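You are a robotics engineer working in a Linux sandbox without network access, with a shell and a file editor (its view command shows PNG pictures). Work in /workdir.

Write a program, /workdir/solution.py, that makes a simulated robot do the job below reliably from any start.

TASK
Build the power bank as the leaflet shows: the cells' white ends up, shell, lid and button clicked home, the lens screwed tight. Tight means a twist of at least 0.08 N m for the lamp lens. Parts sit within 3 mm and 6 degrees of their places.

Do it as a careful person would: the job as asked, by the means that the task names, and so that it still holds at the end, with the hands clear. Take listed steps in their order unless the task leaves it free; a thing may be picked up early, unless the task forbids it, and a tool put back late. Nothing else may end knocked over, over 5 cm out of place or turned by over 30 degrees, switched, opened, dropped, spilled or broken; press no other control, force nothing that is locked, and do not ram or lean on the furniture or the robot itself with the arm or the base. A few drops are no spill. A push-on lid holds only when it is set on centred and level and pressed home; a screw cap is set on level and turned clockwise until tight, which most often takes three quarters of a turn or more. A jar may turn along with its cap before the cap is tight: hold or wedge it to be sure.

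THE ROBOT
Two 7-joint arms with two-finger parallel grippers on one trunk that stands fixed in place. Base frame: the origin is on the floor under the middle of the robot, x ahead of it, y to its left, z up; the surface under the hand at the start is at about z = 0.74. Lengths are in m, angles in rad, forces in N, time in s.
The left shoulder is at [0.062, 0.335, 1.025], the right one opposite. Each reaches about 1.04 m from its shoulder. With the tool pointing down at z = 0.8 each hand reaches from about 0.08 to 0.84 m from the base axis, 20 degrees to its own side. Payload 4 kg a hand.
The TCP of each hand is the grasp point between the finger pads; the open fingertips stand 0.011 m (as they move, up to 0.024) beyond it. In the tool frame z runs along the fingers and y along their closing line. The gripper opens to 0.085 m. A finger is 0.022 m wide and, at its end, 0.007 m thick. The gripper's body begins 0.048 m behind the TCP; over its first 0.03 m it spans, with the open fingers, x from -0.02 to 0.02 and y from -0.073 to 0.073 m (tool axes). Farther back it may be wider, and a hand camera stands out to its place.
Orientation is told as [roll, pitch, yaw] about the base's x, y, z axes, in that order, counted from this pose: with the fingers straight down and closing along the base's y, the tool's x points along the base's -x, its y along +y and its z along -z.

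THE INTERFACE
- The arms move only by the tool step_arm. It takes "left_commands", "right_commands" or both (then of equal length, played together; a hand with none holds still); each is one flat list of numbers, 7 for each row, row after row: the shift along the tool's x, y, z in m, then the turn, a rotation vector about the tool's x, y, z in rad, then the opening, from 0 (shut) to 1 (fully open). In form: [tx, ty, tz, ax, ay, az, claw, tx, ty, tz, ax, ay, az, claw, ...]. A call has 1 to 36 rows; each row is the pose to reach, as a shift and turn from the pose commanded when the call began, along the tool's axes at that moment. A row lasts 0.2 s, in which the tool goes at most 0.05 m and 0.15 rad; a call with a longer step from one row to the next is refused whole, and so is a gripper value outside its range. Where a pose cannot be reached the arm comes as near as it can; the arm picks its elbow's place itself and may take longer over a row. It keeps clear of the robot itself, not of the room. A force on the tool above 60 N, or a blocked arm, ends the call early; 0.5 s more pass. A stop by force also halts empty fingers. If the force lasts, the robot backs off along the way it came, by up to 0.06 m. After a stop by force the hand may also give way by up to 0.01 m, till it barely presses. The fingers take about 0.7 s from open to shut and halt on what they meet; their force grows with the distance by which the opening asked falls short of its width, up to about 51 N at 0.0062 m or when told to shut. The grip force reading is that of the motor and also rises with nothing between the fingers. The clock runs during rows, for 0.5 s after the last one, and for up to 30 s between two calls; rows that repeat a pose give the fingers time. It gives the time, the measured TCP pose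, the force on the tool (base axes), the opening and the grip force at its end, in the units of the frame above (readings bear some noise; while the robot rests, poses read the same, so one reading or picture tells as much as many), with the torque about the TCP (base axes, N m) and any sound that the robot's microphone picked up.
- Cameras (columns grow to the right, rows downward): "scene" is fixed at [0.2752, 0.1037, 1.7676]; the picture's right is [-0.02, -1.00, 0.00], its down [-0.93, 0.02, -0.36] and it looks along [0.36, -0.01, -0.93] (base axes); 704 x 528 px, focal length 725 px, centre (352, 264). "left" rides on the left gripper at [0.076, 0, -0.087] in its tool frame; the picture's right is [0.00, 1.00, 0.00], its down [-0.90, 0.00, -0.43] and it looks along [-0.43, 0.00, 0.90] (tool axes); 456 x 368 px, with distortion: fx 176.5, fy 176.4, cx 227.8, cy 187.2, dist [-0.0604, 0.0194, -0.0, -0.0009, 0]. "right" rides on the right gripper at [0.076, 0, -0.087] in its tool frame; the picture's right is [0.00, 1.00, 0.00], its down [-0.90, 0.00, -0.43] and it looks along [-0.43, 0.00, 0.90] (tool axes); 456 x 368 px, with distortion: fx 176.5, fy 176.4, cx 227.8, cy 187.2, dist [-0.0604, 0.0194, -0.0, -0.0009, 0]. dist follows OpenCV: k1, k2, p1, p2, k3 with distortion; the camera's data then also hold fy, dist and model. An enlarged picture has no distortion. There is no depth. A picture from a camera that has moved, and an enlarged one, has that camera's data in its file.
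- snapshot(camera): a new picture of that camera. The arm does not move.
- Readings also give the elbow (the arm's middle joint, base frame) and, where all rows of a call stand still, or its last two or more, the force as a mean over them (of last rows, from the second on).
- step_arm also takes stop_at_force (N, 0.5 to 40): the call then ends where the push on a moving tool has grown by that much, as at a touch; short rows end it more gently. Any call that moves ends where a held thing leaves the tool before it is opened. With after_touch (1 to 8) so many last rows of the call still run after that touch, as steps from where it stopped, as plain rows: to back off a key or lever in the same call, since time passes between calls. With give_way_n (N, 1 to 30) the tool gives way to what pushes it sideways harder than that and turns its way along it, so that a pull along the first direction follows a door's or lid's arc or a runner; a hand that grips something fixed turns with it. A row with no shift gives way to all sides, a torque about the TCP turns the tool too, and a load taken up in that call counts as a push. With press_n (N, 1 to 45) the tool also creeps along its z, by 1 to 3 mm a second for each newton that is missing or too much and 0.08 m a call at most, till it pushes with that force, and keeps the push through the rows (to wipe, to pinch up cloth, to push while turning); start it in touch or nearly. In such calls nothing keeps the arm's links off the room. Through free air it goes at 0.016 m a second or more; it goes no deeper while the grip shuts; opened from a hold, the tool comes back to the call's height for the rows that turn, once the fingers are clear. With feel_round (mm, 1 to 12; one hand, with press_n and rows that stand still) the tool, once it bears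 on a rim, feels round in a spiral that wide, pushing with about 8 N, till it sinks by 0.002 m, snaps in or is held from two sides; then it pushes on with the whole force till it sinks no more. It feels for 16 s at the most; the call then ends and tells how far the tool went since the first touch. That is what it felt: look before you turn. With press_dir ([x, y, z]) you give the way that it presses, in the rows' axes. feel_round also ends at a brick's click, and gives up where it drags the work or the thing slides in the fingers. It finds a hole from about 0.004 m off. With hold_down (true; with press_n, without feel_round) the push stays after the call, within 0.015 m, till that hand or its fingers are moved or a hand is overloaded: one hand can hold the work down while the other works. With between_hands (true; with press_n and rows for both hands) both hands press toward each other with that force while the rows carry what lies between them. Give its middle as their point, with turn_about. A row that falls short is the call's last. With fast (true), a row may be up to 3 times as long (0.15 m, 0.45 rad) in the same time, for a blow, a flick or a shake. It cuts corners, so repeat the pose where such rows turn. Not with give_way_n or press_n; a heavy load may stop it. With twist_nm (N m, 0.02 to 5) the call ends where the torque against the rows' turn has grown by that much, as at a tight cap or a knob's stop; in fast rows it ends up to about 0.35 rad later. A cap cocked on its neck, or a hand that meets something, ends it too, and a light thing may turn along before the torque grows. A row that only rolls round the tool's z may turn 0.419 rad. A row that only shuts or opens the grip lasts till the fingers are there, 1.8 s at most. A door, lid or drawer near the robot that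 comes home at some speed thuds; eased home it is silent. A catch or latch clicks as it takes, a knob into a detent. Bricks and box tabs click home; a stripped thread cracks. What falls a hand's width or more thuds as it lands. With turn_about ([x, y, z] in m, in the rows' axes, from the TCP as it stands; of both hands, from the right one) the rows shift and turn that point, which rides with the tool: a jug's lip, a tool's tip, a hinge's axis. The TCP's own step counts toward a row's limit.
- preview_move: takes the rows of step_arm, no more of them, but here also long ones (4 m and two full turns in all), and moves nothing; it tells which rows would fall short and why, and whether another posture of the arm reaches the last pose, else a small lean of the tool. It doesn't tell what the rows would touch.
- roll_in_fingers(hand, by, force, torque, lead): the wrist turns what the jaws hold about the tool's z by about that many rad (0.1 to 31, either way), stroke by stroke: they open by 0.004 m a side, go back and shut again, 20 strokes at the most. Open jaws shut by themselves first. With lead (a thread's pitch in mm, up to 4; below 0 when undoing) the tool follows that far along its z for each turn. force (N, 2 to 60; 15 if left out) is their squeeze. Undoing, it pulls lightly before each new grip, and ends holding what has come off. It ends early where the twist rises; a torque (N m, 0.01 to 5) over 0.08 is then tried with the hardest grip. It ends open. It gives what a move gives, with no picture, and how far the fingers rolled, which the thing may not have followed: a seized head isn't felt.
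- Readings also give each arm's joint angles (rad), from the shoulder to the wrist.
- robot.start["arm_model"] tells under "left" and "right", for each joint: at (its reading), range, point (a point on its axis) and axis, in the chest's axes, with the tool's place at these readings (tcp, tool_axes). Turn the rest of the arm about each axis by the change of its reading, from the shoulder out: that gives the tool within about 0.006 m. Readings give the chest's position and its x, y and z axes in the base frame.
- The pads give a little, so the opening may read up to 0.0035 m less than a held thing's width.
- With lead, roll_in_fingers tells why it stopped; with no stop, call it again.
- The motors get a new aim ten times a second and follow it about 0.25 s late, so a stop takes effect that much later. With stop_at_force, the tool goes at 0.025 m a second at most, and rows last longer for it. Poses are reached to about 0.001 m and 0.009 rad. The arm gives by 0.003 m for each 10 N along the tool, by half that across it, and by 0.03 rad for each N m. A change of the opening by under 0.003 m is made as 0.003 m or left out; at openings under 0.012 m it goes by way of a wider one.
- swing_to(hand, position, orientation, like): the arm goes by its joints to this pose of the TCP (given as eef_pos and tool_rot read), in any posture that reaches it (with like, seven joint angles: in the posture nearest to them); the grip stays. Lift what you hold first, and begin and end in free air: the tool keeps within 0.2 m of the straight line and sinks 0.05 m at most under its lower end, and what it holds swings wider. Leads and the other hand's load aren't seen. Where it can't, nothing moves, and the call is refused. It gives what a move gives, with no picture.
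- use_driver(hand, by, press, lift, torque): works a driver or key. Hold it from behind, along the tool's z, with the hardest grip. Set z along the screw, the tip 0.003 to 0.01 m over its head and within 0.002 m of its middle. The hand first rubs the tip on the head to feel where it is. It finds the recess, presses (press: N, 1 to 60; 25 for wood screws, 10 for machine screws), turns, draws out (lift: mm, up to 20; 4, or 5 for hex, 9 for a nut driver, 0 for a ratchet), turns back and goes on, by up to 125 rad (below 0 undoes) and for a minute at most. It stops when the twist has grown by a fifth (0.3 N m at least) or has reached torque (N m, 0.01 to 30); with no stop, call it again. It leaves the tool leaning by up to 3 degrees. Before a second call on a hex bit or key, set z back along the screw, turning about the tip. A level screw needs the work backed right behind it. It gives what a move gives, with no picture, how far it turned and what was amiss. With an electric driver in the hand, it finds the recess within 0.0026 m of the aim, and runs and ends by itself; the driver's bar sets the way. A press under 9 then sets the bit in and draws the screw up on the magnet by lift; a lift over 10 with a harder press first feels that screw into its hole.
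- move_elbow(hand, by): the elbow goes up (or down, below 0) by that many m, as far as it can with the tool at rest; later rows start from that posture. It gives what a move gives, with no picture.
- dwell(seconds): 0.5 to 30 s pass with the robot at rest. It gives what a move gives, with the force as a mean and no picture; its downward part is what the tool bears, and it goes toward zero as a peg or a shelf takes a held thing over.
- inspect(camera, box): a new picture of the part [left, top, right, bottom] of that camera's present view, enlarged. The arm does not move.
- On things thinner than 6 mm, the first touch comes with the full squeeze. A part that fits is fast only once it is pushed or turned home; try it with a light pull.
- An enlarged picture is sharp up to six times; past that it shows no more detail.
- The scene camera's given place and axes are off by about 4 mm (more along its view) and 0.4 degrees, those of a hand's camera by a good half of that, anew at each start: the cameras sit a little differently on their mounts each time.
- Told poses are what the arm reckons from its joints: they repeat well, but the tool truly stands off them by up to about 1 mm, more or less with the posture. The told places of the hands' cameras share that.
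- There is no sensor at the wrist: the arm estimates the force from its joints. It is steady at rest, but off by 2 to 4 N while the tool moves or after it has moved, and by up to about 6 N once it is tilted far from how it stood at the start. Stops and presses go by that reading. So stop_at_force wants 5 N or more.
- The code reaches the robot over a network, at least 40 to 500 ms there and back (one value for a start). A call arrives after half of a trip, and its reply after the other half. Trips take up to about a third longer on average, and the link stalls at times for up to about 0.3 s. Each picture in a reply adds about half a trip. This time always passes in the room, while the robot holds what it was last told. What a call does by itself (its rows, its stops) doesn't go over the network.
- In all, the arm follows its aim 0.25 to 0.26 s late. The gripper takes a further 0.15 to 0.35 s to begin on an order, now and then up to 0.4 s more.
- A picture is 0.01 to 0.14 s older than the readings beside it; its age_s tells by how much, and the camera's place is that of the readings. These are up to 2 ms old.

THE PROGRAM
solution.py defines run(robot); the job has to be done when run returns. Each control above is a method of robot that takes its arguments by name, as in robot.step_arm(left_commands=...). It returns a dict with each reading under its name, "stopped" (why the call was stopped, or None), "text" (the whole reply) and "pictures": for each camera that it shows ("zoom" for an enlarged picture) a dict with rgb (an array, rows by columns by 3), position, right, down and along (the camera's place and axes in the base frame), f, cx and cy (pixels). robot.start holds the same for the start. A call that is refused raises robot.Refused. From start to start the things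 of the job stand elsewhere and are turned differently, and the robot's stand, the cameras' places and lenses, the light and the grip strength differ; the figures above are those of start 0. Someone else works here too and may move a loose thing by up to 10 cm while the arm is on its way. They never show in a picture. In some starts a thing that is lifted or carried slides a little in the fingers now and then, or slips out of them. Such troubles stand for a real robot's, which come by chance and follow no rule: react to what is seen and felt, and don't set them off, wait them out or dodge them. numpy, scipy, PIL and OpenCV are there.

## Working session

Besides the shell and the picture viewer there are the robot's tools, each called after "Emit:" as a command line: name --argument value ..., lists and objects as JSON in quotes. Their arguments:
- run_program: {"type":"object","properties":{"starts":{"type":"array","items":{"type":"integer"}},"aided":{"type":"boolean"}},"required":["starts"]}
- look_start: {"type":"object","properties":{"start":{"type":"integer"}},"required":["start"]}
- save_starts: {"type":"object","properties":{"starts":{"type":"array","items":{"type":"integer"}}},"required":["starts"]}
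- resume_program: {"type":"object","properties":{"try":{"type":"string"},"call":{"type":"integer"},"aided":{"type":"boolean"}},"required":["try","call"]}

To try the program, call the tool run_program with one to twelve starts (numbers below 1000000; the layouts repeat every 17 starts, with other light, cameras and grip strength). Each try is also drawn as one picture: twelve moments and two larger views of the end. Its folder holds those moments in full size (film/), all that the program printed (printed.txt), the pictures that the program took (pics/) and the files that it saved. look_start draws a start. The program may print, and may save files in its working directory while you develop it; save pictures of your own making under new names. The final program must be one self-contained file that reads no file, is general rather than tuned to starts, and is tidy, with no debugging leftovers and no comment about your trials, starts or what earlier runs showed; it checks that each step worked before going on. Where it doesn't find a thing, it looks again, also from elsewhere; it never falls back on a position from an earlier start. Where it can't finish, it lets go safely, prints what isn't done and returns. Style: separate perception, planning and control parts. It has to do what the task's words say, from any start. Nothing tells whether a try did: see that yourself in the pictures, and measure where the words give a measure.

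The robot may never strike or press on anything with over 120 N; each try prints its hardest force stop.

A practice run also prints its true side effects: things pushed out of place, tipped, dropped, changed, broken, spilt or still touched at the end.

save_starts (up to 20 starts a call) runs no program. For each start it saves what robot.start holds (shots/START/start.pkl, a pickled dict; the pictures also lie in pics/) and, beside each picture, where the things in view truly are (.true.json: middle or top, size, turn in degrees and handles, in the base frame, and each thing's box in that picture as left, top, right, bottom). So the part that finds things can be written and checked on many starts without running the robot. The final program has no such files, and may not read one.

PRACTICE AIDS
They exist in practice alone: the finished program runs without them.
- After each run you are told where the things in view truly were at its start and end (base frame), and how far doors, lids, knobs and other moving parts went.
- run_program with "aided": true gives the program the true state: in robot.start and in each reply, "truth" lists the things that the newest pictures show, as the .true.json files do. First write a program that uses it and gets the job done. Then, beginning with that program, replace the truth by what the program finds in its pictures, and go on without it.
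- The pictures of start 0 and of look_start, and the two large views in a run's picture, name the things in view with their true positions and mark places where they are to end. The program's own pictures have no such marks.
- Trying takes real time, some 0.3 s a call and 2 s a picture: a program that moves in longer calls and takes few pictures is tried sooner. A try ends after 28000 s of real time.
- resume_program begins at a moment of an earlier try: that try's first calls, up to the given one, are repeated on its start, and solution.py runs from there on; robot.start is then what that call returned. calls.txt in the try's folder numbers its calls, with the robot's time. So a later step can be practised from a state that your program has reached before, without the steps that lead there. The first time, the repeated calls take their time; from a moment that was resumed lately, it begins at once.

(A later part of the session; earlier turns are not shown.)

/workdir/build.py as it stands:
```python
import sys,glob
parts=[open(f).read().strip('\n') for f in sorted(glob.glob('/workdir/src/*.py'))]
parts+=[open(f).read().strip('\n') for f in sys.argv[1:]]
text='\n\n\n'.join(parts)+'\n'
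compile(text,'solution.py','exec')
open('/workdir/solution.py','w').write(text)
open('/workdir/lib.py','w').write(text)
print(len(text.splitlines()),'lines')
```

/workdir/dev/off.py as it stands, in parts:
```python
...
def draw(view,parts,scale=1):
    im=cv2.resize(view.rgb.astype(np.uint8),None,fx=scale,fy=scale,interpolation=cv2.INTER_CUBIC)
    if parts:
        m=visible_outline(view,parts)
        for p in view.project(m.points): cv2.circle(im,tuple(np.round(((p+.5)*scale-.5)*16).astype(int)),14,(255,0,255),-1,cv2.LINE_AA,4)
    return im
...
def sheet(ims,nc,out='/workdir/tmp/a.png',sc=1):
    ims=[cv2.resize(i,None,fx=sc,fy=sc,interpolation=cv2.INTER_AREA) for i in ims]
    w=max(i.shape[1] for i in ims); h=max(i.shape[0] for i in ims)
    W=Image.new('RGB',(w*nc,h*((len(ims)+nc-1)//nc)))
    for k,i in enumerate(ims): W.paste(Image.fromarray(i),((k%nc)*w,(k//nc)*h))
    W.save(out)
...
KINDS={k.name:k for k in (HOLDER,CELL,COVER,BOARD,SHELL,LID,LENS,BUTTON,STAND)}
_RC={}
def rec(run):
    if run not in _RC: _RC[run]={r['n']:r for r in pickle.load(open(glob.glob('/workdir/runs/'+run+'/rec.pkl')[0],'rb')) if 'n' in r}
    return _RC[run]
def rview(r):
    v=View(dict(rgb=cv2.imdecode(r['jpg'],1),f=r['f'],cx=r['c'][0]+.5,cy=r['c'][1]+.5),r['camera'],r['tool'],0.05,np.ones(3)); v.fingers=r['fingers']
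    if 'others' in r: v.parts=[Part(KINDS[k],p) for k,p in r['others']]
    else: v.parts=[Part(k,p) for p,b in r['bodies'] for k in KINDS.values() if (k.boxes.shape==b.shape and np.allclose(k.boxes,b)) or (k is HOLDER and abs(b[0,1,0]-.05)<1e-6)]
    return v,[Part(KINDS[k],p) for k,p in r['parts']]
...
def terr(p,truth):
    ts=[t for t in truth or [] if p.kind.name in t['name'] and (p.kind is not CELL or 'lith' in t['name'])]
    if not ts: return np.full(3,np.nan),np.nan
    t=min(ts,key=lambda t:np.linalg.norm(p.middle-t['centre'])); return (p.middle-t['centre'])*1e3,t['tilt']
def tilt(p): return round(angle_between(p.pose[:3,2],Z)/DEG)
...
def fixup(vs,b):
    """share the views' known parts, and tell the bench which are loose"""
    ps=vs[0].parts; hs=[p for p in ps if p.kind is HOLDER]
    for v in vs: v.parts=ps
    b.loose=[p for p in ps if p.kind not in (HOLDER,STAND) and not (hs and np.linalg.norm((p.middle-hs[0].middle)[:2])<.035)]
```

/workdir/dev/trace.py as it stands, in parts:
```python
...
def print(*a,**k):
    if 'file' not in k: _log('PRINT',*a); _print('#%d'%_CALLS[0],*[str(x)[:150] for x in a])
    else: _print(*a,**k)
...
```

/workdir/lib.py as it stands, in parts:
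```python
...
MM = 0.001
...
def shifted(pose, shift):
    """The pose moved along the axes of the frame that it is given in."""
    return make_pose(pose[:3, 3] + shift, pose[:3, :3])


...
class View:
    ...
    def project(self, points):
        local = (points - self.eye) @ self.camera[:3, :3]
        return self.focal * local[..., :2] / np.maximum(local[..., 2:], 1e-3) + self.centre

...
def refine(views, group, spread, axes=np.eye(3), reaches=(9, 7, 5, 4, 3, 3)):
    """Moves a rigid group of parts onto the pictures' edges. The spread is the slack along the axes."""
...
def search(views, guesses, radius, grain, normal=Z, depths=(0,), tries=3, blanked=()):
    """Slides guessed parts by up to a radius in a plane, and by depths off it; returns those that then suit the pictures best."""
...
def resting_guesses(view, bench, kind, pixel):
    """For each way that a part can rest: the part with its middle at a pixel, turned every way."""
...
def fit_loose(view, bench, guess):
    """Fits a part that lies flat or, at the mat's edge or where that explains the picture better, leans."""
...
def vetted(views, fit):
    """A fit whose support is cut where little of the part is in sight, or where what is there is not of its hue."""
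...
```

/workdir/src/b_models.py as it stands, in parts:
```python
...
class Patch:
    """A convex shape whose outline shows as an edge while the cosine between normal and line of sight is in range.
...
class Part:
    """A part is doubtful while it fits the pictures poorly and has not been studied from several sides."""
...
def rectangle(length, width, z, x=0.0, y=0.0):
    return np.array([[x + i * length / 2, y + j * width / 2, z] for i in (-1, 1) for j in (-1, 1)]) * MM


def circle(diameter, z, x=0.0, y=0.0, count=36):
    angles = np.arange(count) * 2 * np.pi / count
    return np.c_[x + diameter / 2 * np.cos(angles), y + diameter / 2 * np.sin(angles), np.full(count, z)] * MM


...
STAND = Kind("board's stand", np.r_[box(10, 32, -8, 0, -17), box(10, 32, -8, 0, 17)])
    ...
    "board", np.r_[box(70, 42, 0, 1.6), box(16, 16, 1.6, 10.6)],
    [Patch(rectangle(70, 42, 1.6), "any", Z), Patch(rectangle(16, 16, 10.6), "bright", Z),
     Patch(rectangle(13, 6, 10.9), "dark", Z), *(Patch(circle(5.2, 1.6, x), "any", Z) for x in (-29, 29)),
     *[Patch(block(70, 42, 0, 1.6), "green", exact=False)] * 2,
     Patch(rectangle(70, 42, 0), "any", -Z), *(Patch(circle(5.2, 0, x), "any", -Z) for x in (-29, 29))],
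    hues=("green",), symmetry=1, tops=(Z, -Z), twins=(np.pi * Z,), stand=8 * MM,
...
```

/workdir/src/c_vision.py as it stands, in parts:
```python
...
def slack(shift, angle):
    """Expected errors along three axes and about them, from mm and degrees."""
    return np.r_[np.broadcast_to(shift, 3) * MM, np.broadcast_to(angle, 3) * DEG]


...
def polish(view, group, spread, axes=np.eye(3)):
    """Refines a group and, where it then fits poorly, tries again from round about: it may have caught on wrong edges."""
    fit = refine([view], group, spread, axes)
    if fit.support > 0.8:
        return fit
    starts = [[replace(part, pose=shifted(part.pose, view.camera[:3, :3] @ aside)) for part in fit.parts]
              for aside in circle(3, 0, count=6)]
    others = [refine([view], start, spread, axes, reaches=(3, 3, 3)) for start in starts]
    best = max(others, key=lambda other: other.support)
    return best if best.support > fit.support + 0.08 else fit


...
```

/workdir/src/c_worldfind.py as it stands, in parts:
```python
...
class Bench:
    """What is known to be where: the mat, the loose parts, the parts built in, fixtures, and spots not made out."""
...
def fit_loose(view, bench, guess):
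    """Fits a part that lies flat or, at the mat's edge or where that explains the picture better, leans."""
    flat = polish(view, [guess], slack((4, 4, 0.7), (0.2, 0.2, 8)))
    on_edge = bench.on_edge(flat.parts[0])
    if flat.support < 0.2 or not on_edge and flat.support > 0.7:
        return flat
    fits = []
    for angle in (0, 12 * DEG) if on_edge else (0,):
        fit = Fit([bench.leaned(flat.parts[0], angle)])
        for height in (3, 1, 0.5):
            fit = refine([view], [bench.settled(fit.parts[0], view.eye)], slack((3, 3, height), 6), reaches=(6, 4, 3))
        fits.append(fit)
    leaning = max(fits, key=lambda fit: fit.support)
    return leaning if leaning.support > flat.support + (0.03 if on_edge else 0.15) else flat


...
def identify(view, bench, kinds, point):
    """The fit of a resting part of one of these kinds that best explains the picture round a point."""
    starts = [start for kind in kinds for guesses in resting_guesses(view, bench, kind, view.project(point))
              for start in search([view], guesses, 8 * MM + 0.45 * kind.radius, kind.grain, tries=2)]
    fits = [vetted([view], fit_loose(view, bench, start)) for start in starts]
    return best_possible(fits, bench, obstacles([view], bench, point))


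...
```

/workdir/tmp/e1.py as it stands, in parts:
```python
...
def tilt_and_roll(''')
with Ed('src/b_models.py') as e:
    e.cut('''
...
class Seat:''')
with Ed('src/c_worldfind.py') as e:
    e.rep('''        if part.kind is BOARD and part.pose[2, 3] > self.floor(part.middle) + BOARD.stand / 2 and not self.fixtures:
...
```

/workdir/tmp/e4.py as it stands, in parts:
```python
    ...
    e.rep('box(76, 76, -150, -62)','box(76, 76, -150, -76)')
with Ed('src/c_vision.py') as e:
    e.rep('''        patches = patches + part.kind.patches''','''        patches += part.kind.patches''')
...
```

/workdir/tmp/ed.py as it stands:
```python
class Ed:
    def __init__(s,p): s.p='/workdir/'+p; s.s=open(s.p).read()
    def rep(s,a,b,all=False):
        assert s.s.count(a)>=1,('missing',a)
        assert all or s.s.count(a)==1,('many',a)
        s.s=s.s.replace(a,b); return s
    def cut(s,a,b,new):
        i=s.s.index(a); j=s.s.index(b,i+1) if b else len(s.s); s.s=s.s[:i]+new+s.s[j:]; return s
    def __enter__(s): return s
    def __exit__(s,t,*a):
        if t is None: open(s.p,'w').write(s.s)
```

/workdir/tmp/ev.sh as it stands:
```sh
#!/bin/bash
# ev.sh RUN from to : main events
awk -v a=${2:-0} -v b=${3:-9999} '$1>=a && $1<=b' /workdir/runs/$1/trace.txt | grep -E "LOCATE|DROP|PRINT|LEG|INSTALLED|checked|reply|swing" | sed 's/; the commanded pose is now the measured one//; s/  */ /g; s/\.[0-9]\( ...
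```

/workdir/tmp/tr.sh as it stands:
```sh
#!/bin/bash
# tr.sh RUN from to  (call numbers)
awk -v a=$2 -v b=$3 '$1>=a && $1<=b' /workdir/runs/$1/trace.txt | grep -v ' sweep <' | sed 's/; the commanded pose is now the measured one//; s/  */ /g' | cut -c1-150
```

```bash
cd /workdir/tmp && python3 - <<'E'
from ed import Ed
with Ed('src/c_vision.py') as e:
    e.cut('''    starts = [[replace(part, pose=shifted(part.pose, view.camera[:3, :3] @ aside))''','''    others = [refine''','''    asides = np.r_[circle(3, 0, count=6), circle(10, 0, count=8 * (fit.support > 0.5))] @ view.camera[:3, :3].T
    starts = [[replace(part, pose=shifted(part.pose, aside)) for part in fit.parts] for aside in asides]
''')
with Ed('src/c_worldfind.py') as e:
    e.rep('flat = polish(view, [guess], slack((4, 4, 0.7), (0.2, 0.2, 8)))','flat = polish(view, [guess], slack((4, 4, 0.25), (0.2, 0.2, 8)))')
with Ed('src/b_models.py') as e:
    e.rep('angles = np.arange(count) * 2 * np.pi / count','angles = np.linspace(0, 2 * np.pi, count, endpoint=False)')
E
cd .. && cat > dev/t_reg.py <<'E'
# regression of identify on recorded views, against the truth
import sys; sys.path.insert(0,'/workdir/dev')
from off import *
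import os,collections,off
S=collections.defaultdict(list); t0=time.time(); only=os.environ.get('KIND','')
for path in sorted(sum((glob.glob('/workdir/runs/'+a) for a in sys.argv[1:]),[])):
    run=os.path.basename(path); off._RC.clear(); stand=[]
    for n,r in rec(run).items():
        if r['tag']=='sweep': stand=[Part(STAND,p) for k,p in r['parts'] if k==STAND.name]
        if r['tag']!='identify' or not r['parts']: continue
        v,(old,)=rview(r); eo,_=terr(old,r['truth'])
        if not np.linalg.norm(eo)<20 or only and old.kind.name not in only: continue
        b=Bench(r['mat']); b.fixtures=stand; fixup([v],b); f=identify(v,b,[KINDS[k] for k in r['kinds']],r['point'])
        if not f.parts: print(run,n,old.kind.name,"NONE"); continue
        p=f.parts[0]; e,t=terr(p,r['truth']); S[old.kind.name].append([f.support,np.linalg.norm(e),np.linalg.norm(eo)])
        if p.kind is not old.kind or np.linalg.norm(e)>2.6 or f.support<.6: print(run[:3]+run[9:],n,p.kind.name,'s%.2f'%f.support,'new',e.round(0),tilt(p),'old',eo.round(0),tilt(old),'true',t,'d%.2f'%np.linalg.norm(v.eye-p.middle))
for k in sorted(S): a=np.array(S[k]); print(k,len(a),'support',np.percentile(a[:,0],[0,10,50]).round(2),'err new',np.percentile(a[:,1],[50,90]).round(1),'old',np.percentile(a[:,2],[50,90]).round(1))
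print(time.time()-t0)
E
python3 build.py && (python3 dev/t_reg.py '022_start6[3]' '020_start5[12]' 020_start60 > tmp/o1.txt & python3 dev/t_reg.py '022_start6[12]' 020_start58 > tmp/o2.txt; wait; cat tmp/o1.txt tmp/o2.txt | cut -c1-130)
```

```text
2071 lines
02051 119 lid s0.55 new [-9.  2.  1.] 168 old [-7.  3.  3.] 169 true 10 d0.41
02052 91 board s0.91 new [-1. -0. -2.] 1 old [-0. -0. -0.] 0 true 0 d0.19
02060 16 board s0.87 new [ 2. -3. -8.] 0 old [ 2. -2. -5.] 0 true 0 d0.42
02263 11 shell s0.56 new [-1. 11. 14.] 90 old [-1. 11. 14.] 90 true 90 d0.39
02263 65 board s0.82 new [-0. -2. -5.] 2 old [-0. -1. -1.] 0 true 0 d0.19
board 13 support [0.82 0.87 0.91] err new [1.4 4.9] old [1.2 2.7]
button 10 support [0.86 0.9  1.  ] err new [0.9 1.4] old [1.  1.4]
cell 73 support [0.76 0.95 0.97] err new [1.  1.5] old [1.1 1.5]
cover 11 support [0.94 0.95 0.98] err new [1.  1.5] old [1.3 2. ]
holder 4 support [1. 1. 1.] err new [1.  1.3] old [1.  1.4]
lens 21 support [0.68 0.78 0.84] err new [1.  1.4] old [0.9 1.5]
lid 11 support [0.55 0.82 0.89] err new [1.2 1.6] old [1.1 6.3]
shell 22 support [0.56 0.88 0.99] err new [1.2 1.7] old [1.3 2.1]
132.5015754699707
02058 6 cell s0.56 new [-0. -1.  1.] 0 old [-0. -1.  1.] 0 true 0 d0.37
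02058 9 shell s0.76 new [-7.  3.  0.] 90 old [-7.  3. -0.] 90 true 90 d0.39
02058 14 shell s0.52 new [ 2. -7. 14.] 90 old [ 2. -7. 14.] 90 true 90 d0.35
02058 85 shell s0.45 new [-14. -14.  14.] 90 old [-9. -3. 15.] 90 true 90 d0.20
02261 2 cell s0.75 new [-1. -2.  3.] 93 old [-1. -1. -1.] 90 true 90 d0.40
02261 17 board s0.86 new [ 2. -1. -8.] 0 old [-0.  1.  0.] 0 true 0 d0.41
02262 16 lens s0.92 new [-2.  1.  1.] 3 old [-2.  1.  1.] 0 true 0 d0.46
02262 61 cell s0.77 new [ 7.  1. -2.] 90 old [-1.  1. -1.] 90 true 90 d0.17
02262 79 board s0.83 new [-1. -1. -5.] 2 old [-1.  0. -0.] 0 true 0 d0.19
board 8 support [0.83 0.84 0.87] err new [1.7 5.7] old [1.3 2.1]
button 13 support [0.85 0.91 1.  ] err new [1.  1.2] old [1.  1.4]
cell 57 support [0.56 0.77 0.97] err new [0.9 1.3] old [0.9 1.4]
cover 8 support [0.87 0.91 0.97] err new [0.9 1.5] old [1.1 2.1]
holder 3 support [1. 1. 1.] err new [0.8 1.1] old [0.8 1.2]
lens 8 support [0.73 0.78 0.92] err new [0.9 1.8] old [1.3 1.9]
lid 7 support [0.87 0.88 0.92] err new [0.9 1.6] old [1.  1.8]
shell 19 support [0.45 0.64 0.97] err new [0.8 9.1] old [0.8 9.1]
105.94554495811462
```

```bash
cd /workdir && cat > tmp/d.py <<'E'
import sys; sys.path.insert(0,'/workdir/dev')
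from off import *
ims=[]
for run,n in [('022_start63',65),('022_start62',79)]:
    r=rec(run)[n]; v,(old,)=rview(r); b=Bench(r['mat']); fixup([v],b); kind=old.kind
    print([p.kind.name for p in v.parts])
    for guesses in resting_guesses(v,b,kind,v.project(r['point'])):
        for s in search([v],guesses,8*MM+.45*kind.radius,kind.grain,tries=2):
            f=vetted([v],fit_loose(v,b,s)); print(n,tilt(s),terr(s,r['truth'])[0],'->',terr(f.parts[0],r['truth'])[0],tilt(f.parts[0]),'s%.2f e%.0f'%(f.support,f.extent))
    f=refine([v],[old],slack((4,4,.25),(.2,.2,8))); print(f.support)
    ims+=[draw(v,f.parts,3)[300:850,350:1030]]
sheet(ims,2)
E
python3 tmp/d.py
```

```text
['shell', 'lid', 'holder', 'cell', 'cell', 'cell', 'cell', 'cell', 'cover', "board's stand"]
65 0 [-0.5  -1.51 -7.7 ] -> [-0.03 -1.68 -5.26] 2 s0.82 e61
65 0 [-0.5  -1.51 -7.7 ] -> [-0.03 -1.68 -5.26] 2 s0.82 e61
65 0 [-0.52 -0.11  0.3 ] -> [ 0.02 -0.7   0.09] 0 s0.77 e61
65 0 [-0.52 -0.11  0.3 ] -> [ 0.02 -0.7   0.09] 0 s0.77 e61
65 180 [-0.5  -0.03 -7.7 ] -> [-0.79 -0.98 -7.71] 180 s0.65 e37
65 180 [-0.5  -0.03 -7.7 ] -> [-0.79 -0.98 -7.71] 180 s0.65 e37
0.8470043044555463
['lid', 'lens', 'shell', 'holder', 'cell', 'cell', 'cell', 'cell', 'cell', 'cover', "board's stand"]
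79 0 [-1.87 -1.22 -7.7 ] -> [-1.26 -0.55 -4.5 ] 2 s0.83 e61
79 0 [-1.87 -1.22 -7.7 ] -> [-1.26 -0.55 -4.5 ] 2 s0.83 e61
79 0 [-1.81  0.3   0.3 ] -> [-1.16  0.36  0.04] 0 s0.83 e62
79 0 [-1.81  0.3   0.3 ] -> [-1.16  0.36  0.04] 0 s0.83 e62
79 180 [-1.87  0.26 -7.7 ] -> [-1.79  0.51 -7.84] 180 s0.70 e37
79 180 [-1.87  0.26 -7.7 ] -> [-1.79  0.51 -7.84] 180 s0.70 e37
0.8686430813414435
```

View /workdir/tmp/a.png

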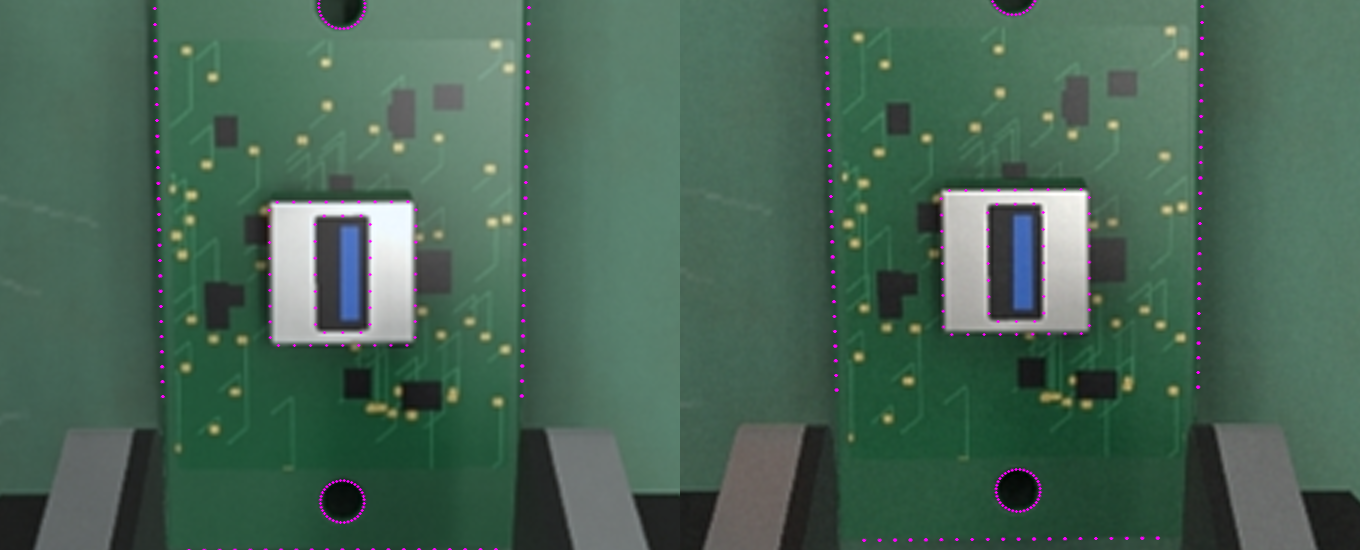

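```bash
cd /workdir/tmp && python3 - <<'E'
from ed import Ed
with Ed('src/c_worldfind.py') as e:
    e.rep('''        fits.append(fit)
    leaning = max(fits, key=lambda fit: fit.support)
    return leaning if leaning.support > flat.support + (0.03 if on_edge else 0.15) else flat''','''        fits.append(replace(fit, support=fit.support - (0.03 if on_edge else 0.15)))
    return max(flat, *fits, key=lambda fit: fit.support)''')
with Ed('src/b_models.py') as e:
    e.rep('Patch(rectangle(70, 42, 1.6), "any", Z), Patch(rectangle(16, 16, 10.6), "bright", Z),','Patch(rectangle(69.8, 41.4, 1.6), "any", Z), Patch(rectangle(15.8, 15.8, 10.6), "bright", Z),')
    e.rep('Patch(rectangle(70, 42, 0), "any", -Z)','Patch(rectangle(69.8, 41.4, 0), "any", -Z)')
E
cd .. && python3 build.py && (KIND=board python3 dev/t_reg.py '022_start6*' '020_*' '018_*' > tmp/o1.txt & python3 dev/t_board.py "[(69.8,41.4,15.8,10.6,13,6,10.9,5.2,29),(70,41.4,16,10.6,13,6,10.9,5.2,29),(70,41.4,16,10.6,13,6,10.6,5.2,29),(70.2,41.4,16,10.6,13.2,6,10.6,5.2,29)]" > tmp/o2.txt; wait; cat tmp/o1.txt tmp/o2.txt | cut -c1-130)
```

```text
2070 lines
02060 16 board s0.79 new [ 3. -3. -8.] 0 old [ 2. -2. -5.] 0 true 0 d0.42
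board 42 support [0.76 0.82 0.95] err new [0.9 1.6] old [1.2 2.7]
64.15529918670654
29
(69.8, 41.4, 15.8, 10.6, 13, 6, 10.9, 5.2, 29) [ 0.71  0.03 -0.51  0.31  0.88] mad [0.76 0.95 1.03]
(70, 41.4, 16, 10.6, 13, 6, 10.9, 5.2, 29) [ 0.56  0.03 -0.37  0.14  0.88] mad [0.82 0.9  1.07]
(70, 41.4, 16, 10.6, 13, 6, 10.6, 5.2, 29) [ 0.58  0.02 -0.39  0.12  0.88] mad [0.81 0.9  1.1 ]
(70.2, 41.4, 16, 10.6, 13.2, 6, 10.6, 5.2, 29) [ 0.43  0.02 -0.19  0.03  0.87] mad [0.8  1.12 1.51]
```

```bash
cd /workdir && sed -i 's/rectangle(69.8, 41.4/rectangle(70, 41.4/g; s/rectangle(15.8, 15.8, 10.6)/rectangle(16, 16, 10.6)/' src/b_models.py && python3 build.py dev/trace.py dev/drop.py
```

```text
2196 lines
```

Emit:
run_program --starts '[64,67,68,69]' --aided true

```text
start 64: the program ran to its end; ended at 3164 s after 1493 calls; force stops 0; side effects: none; picture: runs/025_start64/film.png
truly, at the start (base frame, m): lithium cell middle [0.491, 0.112, 0.778], turned -79.0 degrees; lithium cell middle [0.487, 0.338, 0.778], turned -4.0 degrees; lithium cell middle [0.499, 0.282, 0.778], turned -32.0 degrees; lithium cell middle [0.739, -0.026, 0.778], turned -148.0 degrees; lithium cell middle [0.68, 0.131, 0.778], turned 11.0 degrees; lithium cell middle [0.646, 0.361, 0.778], turned -17.0 degrees; contact cover middle [0.629, 0.228, 0.755], turned 167.0 degrees; charging board middle [0.685, -0.08, 0.759], turned -90.0 degrees; power bank shell middle [0.565, -0.085, 0.783], turned -94.0 degrees; power bank lid middle [0.704, -0.23, 0.756], turned -98.0 degrees; power button middle [0.433, -0.196, 0.747], turned 24.0 degrees; lamp lens middle [0.582, -0.239, 0.755], turned 85.0 degrees; cell holder middle [0.595, 0.08, 0.756], turned -90.0 degrees; green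 work mat middle [0.61, 0.08, 0.747], turned -90.0 degrees; power bank leaflet middle [0.883, 0.133, 0.873], turned -91.0 degrees
truly, at the end (base frame, m): lithium cell middle [0.607, 0.056, 0.783], turned -140.0 degrees; lithium cell middle [0.584, 0.08, 0.783], turned -3.0 degrees; lithium cell middle [0.607, 0.104, 0.783], turned -108.0 degrees; lithium cell middle [0.607, 0.08, 0.783], turned -4.0 degrees; lithium cell middle [0.584, 0.104, 0.783], turned -62.0 degrees; contact cover middle [0.596, 0.08, 0.818], turned 90.0 degrees; charging board middle [0.595, 0.08, 0.825], turned -90.0 degrees; power bank shell middle [0.596, 0.08, 0.795], turned -90.0 degrees; power bank lid middle [0.596, 0.08, 0.838], turned -90.0 degrees; power button middle [0.595, 0.053, 0.844], turned -180.0 degrees; lamp lens middle [0.596, 0.103, 0.852], turned 38.0 degrees; mini computer middle [0.492, 0.697, 0.774], turned -90.0 degrees
#207 cover: thrown
#260 board: thrown
#348 shell: thrown
#508 lid: thrown
#653 lens: thrown
#1406 button: thrown
calls 1493 sim 3164 cpu 503 elbow-wall 0.17

start 67: the program ran to its end; ended at 1671 s after 728 calls; force stops 0; side effects: none; picture: runs/025_start67/film.png
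truly, at the start (base frame, m): lithium cell middle [0.532, 0.084, 0.778], turned -149.0 degrees; lithium cell middle [0.515, 0.357, 0.778], turned -28.0 degrees; lithium cell middle [0.503, 0.302, 0.778], turned -84.0 degrees; lithium cell middle [0.676, 0.027, 0.778], turned -48.0 degrees; lithium cell middle [0.717, 0.076, 0.778], turned 125.0 degrees; lithium cell middle [0.715, 0.264, 0.778], turned -146.0 degrees; contact cover middle [0.654, 0.246, 0.755], turned -109.0 degrees; charging board middle [0.685, -0.13, 0.759], turned -90.0 degrees; power bank shell middle [0.582, -0.126, 0.774], turned -67.0 degrees; power bank lid middle [0.693, -0.278, 0.756], turned 42.0 degrees; power button middle [0.475, -0.257, 0.753], turned 164.0 degrees; lamp lens middle [0.502, -0.098, 0.755], turned 29.0 degrees; cell holder middle [0.595, 0.03, 0.756], turned -90.0 degrees; green work mat middle [0.61, 0.03, 0.747], turned -90.0 degrees
truly, at the end (base frame, m): lithium cell middle [0.607, 0.054, 0.783], turned 150.0 degrees; lithium cell middle [0.607, 0.006, 0.783], turned -121.0 degrees; lithium cell middle [0.584, 0.054, 0.783], turned -128.0 degrees; lithium cell middle [0.606, 0.03, 0.783], turned -50.0 degrees; lithium cell middle [0.583, 0.006, 0.783], turned 124.0 degrees; lithium cell middle [0.584, 0.03, 0.783], turned -147.0 degrees; contact cover middle [0.595, 0.03, 0.818], turned 90.0 degrees; charging board middle [0.595, 0.029, 0.825], turned -90.0 degrees; power bank shell middle [0.595, 0.03, 0.795], turned 90.0 degrees; power bank lid middle [0.595, 0.03, 0.838], turned -90.0 degrees; power button middle [0.595, 0.003, 0.844], turned 180.0 degrees; lamp lens middle [0.595, 0.053, 0.852], turned 1.0 degrees; mini computer middle [0.492, 0.647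, 0.774], turned -90.0 degrees; white plug middle [0.377, 0.619, 0.751], turned -90.0 degrees; white plug middle [0.377, 0.711, 0.751], turned -90.0 degrees; white lead middle [0.283, 0.665, 0.749]
#196 cover: thrown
#249 board: thrown
#353 shell: thrown
#410 lid: thrown
#504 lens: thrown
#556 button: thrown
calls 728 sim 1671 cpu 608 elbow-wall 0.21

start 68: the program ran to its end; ended at 2107 s after 947 calls; force stops 0; side effects: none; picture: runs/025_start68/film.png
truly, at the start (base frame, m): lithium cell middle [0.587, 0.458, 0.778], turned -87.0 degrees; lithium cell middle [0.518, -0.009, 0.778], turned -137.0 degrees; lithium cell middle [0.522, 0.434, 0.778], turned 77.0 degrees; lithium cell middle [0.616, 0.251, 0.778], turned -112.0 degrees; lithium cell middle [0.742, 0.118, 0.778], turned -96.0 degrees; lithium cell middle [0.694, 0.437, 0.778], turned 158.0 degrees; contact cover middle [0.74, 0.315, 0.755], turned -104.0 degrees; charging board middle [0.735, -0.03, 0.759], turned -90.0 degrees; power bank shell middle [0.615, -0.035, 0.783], turned -94.0 degrees; power bank lid middle [0.758, -0.204, 0.756], turned 164.0 degrees; power button middle [0.523, -0.179, 0.753], turned -148.0 degrees; lamp lens middle [0.644, -0.192, 0.755], turned -164.0 degrees; cell holder middle [0.645, 0.13, 0.756], turned -90.0 degrees; green work mat middle [0.66, 0.13, 0.747], turned -90.0 degrees; white plug middle [0.427, 0.719, 0.751], turned -90.0 degrees; mini computer middle [0.542, 0.747, 0.774], turned -90.0 degrees
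truly, at the end (base frame, m): lithium cell middle [0.634, 0.105, 0.783], turned -57.0 degrees; lithium cell middle [0.634, 0.129, 0.783], turned -96.0 degrees; lithium cell middle [0.657, 0.106, 0.783], turned -27.0 degrees; lithium cell middle [0.657, 0.129, 0.783], turned -112.0 degrees; lithium cell middle [0.634, 0.153, 0.783], turned -8.0 degrees; lithium cell middle [0.657, 0.154, 0.783], turned 53.0 degrees; contact cover middle [0.646, 0.13, 0.818], turned 90.0 degrees; charging board middle [0.646, 0.129, 0.825], turned -90.0 degrees; power bank shell middle [0.646, 0.13, 0.795], turned 90.0 degrees; power bank lid middle [0.646, 0.13, 0.838], turned -90.0 degrees; power button middle [0.646, 0.103, 0.844], turned -90.0 degrees; lamp lens middle [0.646, 0.153, 0.852], turned -134.0 degrees; white plug middle [0.427, 0.719, 0.751], turned -90.0 degrees; mini computer middle [0.542, 0.747, 0.774], turned -90.0 degrees; white lead middle [0.333, 0.765, 0.749]; white plug middle [0.427, 0.811, 0.751], turned -90.0 degrees
#108 cell: the fingers did not get hold of the cell
#238 cover: stopped in row 18 (left hand): the held thing left the tool; the commanded pose is now the measured one
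#318 board: stopped in row 4 (left hand): the held thing left the tool; the commanded pose is now the measured one
#372 shell: thrown
#488 lid: thrown
#606 lens: thrown
#681 button: thrown
calls 947 sim 2107 cpu 307 elbow-wall 0.15

start 69: the program ran to its end; ended at 2971 s after 1265 calls; force stops 0; side effects: none; picture: runs/025_start69/film.png
truly, at the start (base frame, m): lithium cell middle [0.606, 0.177, 0.778], turned 76.0 degrees; lithium cell middle [0.587, 0.121, 0.778], turned 165.0 degrees; lithium cell middle [0.5, 0.356, 0.772], turned 136.0 degrees; lithium cell middle [0.731, 0.006, 0.778], turned -134.0 degrees; lithium cell middle [0.747, 0.095, 0.778], turned 179.0 degrees; lithium cell middle [0.695, 0.339, 0.778], turned 107.0 degrees; contact cover middle [0.769, 0.199, 0.755], turned 44.0 degrees; charging board middle [0.735, -0.08, 0.759], turned -90.0 degrees; power bank shell middle [0.615, -0.085, 0.783], turned -94.0 degrees; power bank lid middle [0.744, -0.215, 0.756], turned 168.0 degrees; power button middle [0.532, -0.259, 0.747], turned 67.0 degrees; lamp lens middle [0.553, 0.064, 0.755], turned -152.0 degrees; cell holder middle [0.645, 0.08, 0.756], turned -90.0 degrees; green work mat middle [0.66, 0.08, 0.747], turned -90.0 degrees
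truly, at the end (base frame, m): lithium cell middle [0.657, 0.055, 0.783], turned 1.0 degrees; lithium cell middle [0.634, 0.079, 0.783], turned 179.0 degrees; lithium cell middle [0.657, 0.079, 0.783], turned 106.0 degrees; lithium cell middle [0.634, 0.056, 0.783], turned -60.0 degrees; lithium cell middle [0.635, 0.104, 0.783], turned 58.0 degrees; contact cover middle [0.646, 0.079, 0.818], turned 89.0 degrees; charging board middle [0.646, 0.079, 0.825], turned -90.0 degrees; power bank shell middle [0.645, 0.08, 0.795], turned 89.0 degrees; power bank lid middle [0.645, 0.08, 0.838], turned -91.0 degrees; power button middle [0.645, 0.053, 0.844], turned -90.0 degrees; lamp lens middle [0.646, 0.103, 0.852], turned 127.0 degrees; white plug middle [0.427, 0.669, 0.751], turned -90.0 degrees; mini computer middle [0.542, 0.697, 0.774], turned -90.0 degrees; white lead middle [0.334, 0.715, 0.749]; white plug middle [0.427, 0.761, 0.751], turned -90.0 degrees
#235 cover: thrown
#263 cover: stopped in row 22 (left hand): the held thing left the tool; the commanded pose is now the measured one
#340 board: thrown
#398 shell: thrown
#521 lid: thrown
#567 lid: stopped in row 4 (left hand): the held thing left the tool; the commanded pose is now the measured one
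#641 lens: thrown
#792 lens: there is no way to take it
#932 button: thrown
calls 1265 sim 2971 cpu 1152 elbow-wall 0.19
```

```bash
cd /workdir && bash tmp/ev.sh 025_start64 650 1400 | grep -vE "swing|checked|reply" | cut -c1-110 | head -44; bash tmp/tr.sh 025_start68 98 125 | cut -c1-120
```

```text
 653 1332 DROP lens edge [592 27 865]
 653 1332 PRINT lens: thrown
 671 1367 LOCATE lens <173> <174> <175> lens [592 -53 756. ] t174 s0.80 e90 err[0 0 1. ] tilt 174 4s
 671 1367 LEG lens [592 -53 756. ] t174 right w28 35>58 tipping [ 610 -131 760. ] c7 0.6s
 707 1442 LOCATE lens <182> <183> <184> lens [ 615 -137 761. ] t68 s0.47 e76 err[ 3 -5 1. ] tilt 95 5s
 718 1470 LOCATE lens <185> <186> <187> lens [ 600 -129 776] t59 s0.34 e93 err[-11 2 16] tilt 95 5s
 729 1498 LOCATE lens <188> <189> <190> lens [ 606. -127 763] t73 s0.41 e71 err[-6. 4 3] tilt 95 5s
 740 1526 LOCATE lens <191> <192> <193> lens [ 610 -131 766] t37 s0.52 e74 err[-1 0 6] tilt 95 12s
 751 1560 LOCATE lens <194> <195> <196> lens [ 610 -131 765] t37 s0.50 e90 err[-1 0 5] tilt 95 5s
 764 1597 LOCATE lens <197> <198> <199> lens [749. 393 749] t12 s0.09 e92 err[137. 525 -10] tilt 95 6s
 816 1688 LEG lens [ 610 -131 765] t37 right w28 22>15 standing [ 560 -131. 755] c2 1.8s
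 835 1718 LOCATE lens <222> <223> <224> lens [ 611 -131 758] t13 s0.48 e95 err[-0 0 -1] tilt 95 4s
 846 1744 LOCATE lens <225> <226> <227> lens [ 611. -131 765] t37 s0.52 e74 err[-1. 0 5] tilt 95 14s
 857 1781 LOCATE lens <228> <229> <230> lens [ 612 -132 761] t18 s0.46 e94 err[ 0 -0 1] tilt 95 6s
 870 1820 LOCATE lens <231> <232> <233> lens [710. 408. 766] t88 s0.33 e104 err[ 98. 540. 6] tilt 95 6s
 922 1911 LEG lens [ 611. -131 765] t37 right w28 22>15 standing [610 -71 755] c2 1.4s
 942 1948 LOCATE lens <256> <257> <258> lens [ 611. -131 761] t5 s0.44 e96 err[-1. 0 1] tilt 95 4s
 953 1974 LOCATE lens <259> <260> <261> lens [ 610 -131 760] t7 s0.49 e78 err[-1 0 0] tilt 95 11s
 964 2008 LOCATE lens <262> <263> <264> lens [ 610 -132 761] t31 s0.46 e92 err[-1 -0 1] tilt 95 5s
 977 2046 LOCATE lens <265> <266> <267> lens [738 403 763] t99 s0.32 e91 err[126 535 3] tilt 95 5s
1029 2137 LEG lens [ 610 -131 760] t7 left w28 7>0 seating c0 0.2s
1050 2177 LOCATE lens <288> <289> <290> lens [ 610 -130 767] t39 s0.50 e90 err[-1 1 7] tilt 95 7s
1061 2206 LOCATE lens <291> <292> <293> lens [ 610 -131 765] t37 s0.51 e75 err[-1 0 5] tilt 95 11s
1072 2240 LOCATE lens <294> <295> <296> lens [ 610 -131 766] t38 s0.50 e90 err[-1 0 6] tilt 95 5s
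1085 2278 LOCATE lens <297> <298> <299> lens [737 407 766] t87 s0.34 e104 err[125 539 6] tilt 95 4s
1137 2367 LEG lens [ 610 -131 766] t38 right w28 23>15 standing [610 -71 755] c2 1.5s
1156 2404 LOCATE lens <321> <322> <323> lens [ 610 -130 765] t41 s0.47 e106 err[-1 1 5] tilt 95 5s
1167 2432 LOCATE lens <324> <325> <326> lens [ 610 -131 766] t37 s0.52 e75 err[-1 0 6] tilt 95 12s
1178 2466 LOCATE lens <327> <328> <329> lens [ 610. -131 765] t34 s0.50 e90 err[-2. 0 5] tilt 95 5s
1191 2504 LOCATE lens <330> <331> <332> lens [752 390 756] t74 s0.29 e90 err[140 522 -3] tilt 95 5s
1242 2594 LEG lens [ 610. -131 765] t34 right w28 19>15 standing [ 560 -131. 755] c2 1.9s
1260 2623 LOCATE lens <353> <354> <355> lens [ 610 -131 766] t38 s0.46 e90 err[-1 0 6] tilt 95 5s
1271 2651 LOCATE lens <356> <357> <358> lens [ 610 -131 767] t37 s0.55 e75 err[-1 0 7] tilt 95 10s
1282 2683 LOCATE lens <359> <360> <361> lens [ 610 -130 767] t38 s0.49 e90 err[-1 1 7] tilt 95 6s
1295 2722 LOCATE lens <362> <363> <364> lens [752 390 755] t73 s0.32 e102 err[140 522 -4] tilt 95 5s
1347 2812 LEG lens [ 610 -130 767] t38 right w28 23>15 standing [ 560 -131. 755] c2 1.3s
1364 2841 LEG lens [ 560 -131. 755] t0 left w28 0>0 seating c0 0.2s
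1370 2855 LEG lens [ 575 -130 755] t0 left w28 0>0 seating c0 0.2s
1391 2945 INSTALLED lens
1391 2945 LEG button [ 432 -195 747] t0 right w14 0>0 seating c0 0.1s
 100 190 built <36> cell s0.93 e31 [ 0.4 -0.4 0.1 -0.1 -0. -0.2] err[ 0.2 -0.9 0.6] tilt 0
 100 190 INSTALLED cell
 100 190 LEG cell [742. 116.5 778.5] t0 left w18 15>15 standing [709.6 217.1 778.5] c2.2 7.9s
 103 204 identify <37> cell [741.9 116.9 778.5] t0 s0.98 err[-0.1 -1.1 0.5] tilt 0
 106 209 feel True l left [ 0.5 -1.1 0.2] F [-0.1 -0.2 0.9] w30.0 q [ 0.4 1. 0.2 1.1 -0.2 0.8 0. ]
 108 212 reply step_arm stopped in row 5 (left hand): the held thing left the tool []
 108 212 PRINT cell: the fingers did not get hold of the cell
 122 242 LOCATE cell <39> <40> <41> cell [715.6 83.3 755.9] t90 s0.88 e44 err[-0.4 -1.7 0.9] tilt 90 7s
 122 242 LEG cell [694.1 435.5 778.5] t0 left w18 0>0 standing [709.5 397.1 778.5] c2.1 6.4s
 125 262 identify <42> cell [694.3 436.1 778.5] t0 s0.98 err[ 0.3 -0.9 0.5] tilt 0
```

```bash
cd /workdir && bash tmp/ev.sh 025_start69 640 1400 | grep -vE "swing|reply" | cut -c1-120
```

```text
 641 1429 DROP lens edge [684 85 874]
 641 1429 PRINT lens: thrown
 661 1477 LOCATE lens <167> <168> <169> lens [652 -56 751] t9 s0.00 e93 err[ -79 -119 -3] tilt 0 2s
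 672 1503 LOCATE lens <170> <171> <172> lens [505 166 766] t98 s0.37 e102 err[-226 103 11] tilt 0 4s
 683 1531 LOCATE lens <173> <174> <175> lens [503. 59. 763] t110 s0.40 e103 err[-229. -4. 8] tilt 0 6s
 696 1572 LOCATE lens <176> <177> <178> lens [733 61 757] t2 s0.62 e76 err[ 1 -1 2] tilt 0 20s
 707 1615 LOCATE lens <179> <180> <181> lens [731 60 762] t23 s0.58 e60 err[-0 -2 7] tilt 0 37s
 718 1669 LOCATE lens <182> <183> <184> lens [503 -11 770] t108 s0.38 e103 err[-228 -74 15] tilt 0 5s
 769 1758 LEG lens [731 60 762] t23 left w28 10>30 standing [711 226 755] c2 1.6s
 775 1772 NO LEG
 792 1798 PRINT lens: there is no way to take it
 794 1802 LEG lens [733 60 755] t0 right w28 45>45 standing [610 -72 755] c3 2.2s
 798 1813 checked lens [731 57 755] t0 err[-0 -5 0] tilt 0 doubt 
 852 1910 LEG lens [731 57 755] t0 right w28 45>45 standing [610 -72 755] c3 1.4s
 856 1921 checked lens [731 58. 755] t0 err[-0 -5. 0] tilt 0 doubt 
 871 1953 LEG lens [610 -72 755] t0 left w28 0>0 seating c0 0.2s
 877 1965 LEG lens [615 -74 755] t0 left w28 0>0 seating c0 0.2s
 898 2057 INSTALLED lens
 898 2057 LEG button [ 530 -259 747] t0 right w14 0>0 standing [ 559 -132 753] c2 2.2s
 917 2094 LEG button [ 559 -132 753] t0 left w14 0>0 seating c0 0.2s
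 932 2126 DROP button edge [616 105 879]
 932 2126 PRINT button: thrown
 950 2160 LOCATE button <249> <250> <251> button [502 72 743] t96 s0.00 e48 10s
 961 2193 LOCATE button <252> <253> <254> button [477 43 748] t93 s0.63 e51 9s
 972 2225 LOCATE button <255> <256> <257> button [634 141 857] t90 s0.50 e18 96s
 983 2278 LOCATE button <258> <259> <260> button [664 142 887] t96 s0.21 e33 221s
 994 2332 LOCATE button <261> <262> <263> button [477 43 749] t92 s0.66 e51 11s
1005 2366 LOCATE button <264> <265> <266> button [693 165 750] t84 s0.00 e27 20s
1061 2479 checked button [634 141 857] t90 doubt GONE
1077 2508 LOCATE button <288> <289> <290> button [477 44 748] t93 s0.69 e51 12s
1088 2543 LOCATE button <291> <292> <293> button [586 113 878] t85 s0.39 e26 87s
1099 2596 LOCATE button <294> <295> <296> button [663 139 892] t65 s0.20 e33 215s
1110 2650 LOCATE button <297> <298> <299> button [477 44 748] t91 s0.65 e51 14s
1176 2779 LEG button [476. 45 746] t179 left w14 45>45 standing [562 287 753. ] c6 1.3s
1199 2836 LEG button [476 44 747. ] t180 left w14 45>45 standing [562 287 753. ] c5 0.9s
1228 2897 LEG button [562 288 753. ] t90 left w14 45>45 standing [612 287 753] c2 1.8s
1245 2930 LEG button [612 287 753] t0 left w14 0>0 seating c0 0.2s
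1263 2962 INSTALLED button
```

```bash
cd /workdir && python3 build.py >/dev/null && cat tmp/crop.py && python3 tmp/crop.py 28 300 4 025_start64:182,183,184,187,189,222,223,224
```

```text
# crop.py radius_mm size ncols RUN:n,n ... : crops round the first part, each with and without the model
import sys; sys.path.insert(0,'/workdir/dev')
from off import *
R0,S,nc=map(int,sys.argv[1:4]); ims=[]
for a in sys.argv[4:]:
    run,ns=a.split(':')
    for n in ns.split(','):
        r=rec(run)[int(n)]; v,ps=rview(r); p=ps[0]; c=v.project(p.middle); k=S/2/(R0*MM*v.scale(p.middle))
        im=cv2.warpAffine(v.rgb.astype(np.uint8),np.array([[k,0,S/2-c[0]*k],[0,k,S/2-c[1]*k]]),(S,S),flags=cv2.INTER_CUBIC)
        for q in v.project(visible_outline(v,ps).points)[::2]: cv2.circle(im,tuple(np.round(((q-c)*k+S/2)*16).astype(int)),12,(255,0,255),-1,cv2.LINE_AA,4)
        ims.append(label(im,'%s %s'%(run,n)))
sheet(ims,nc)
```

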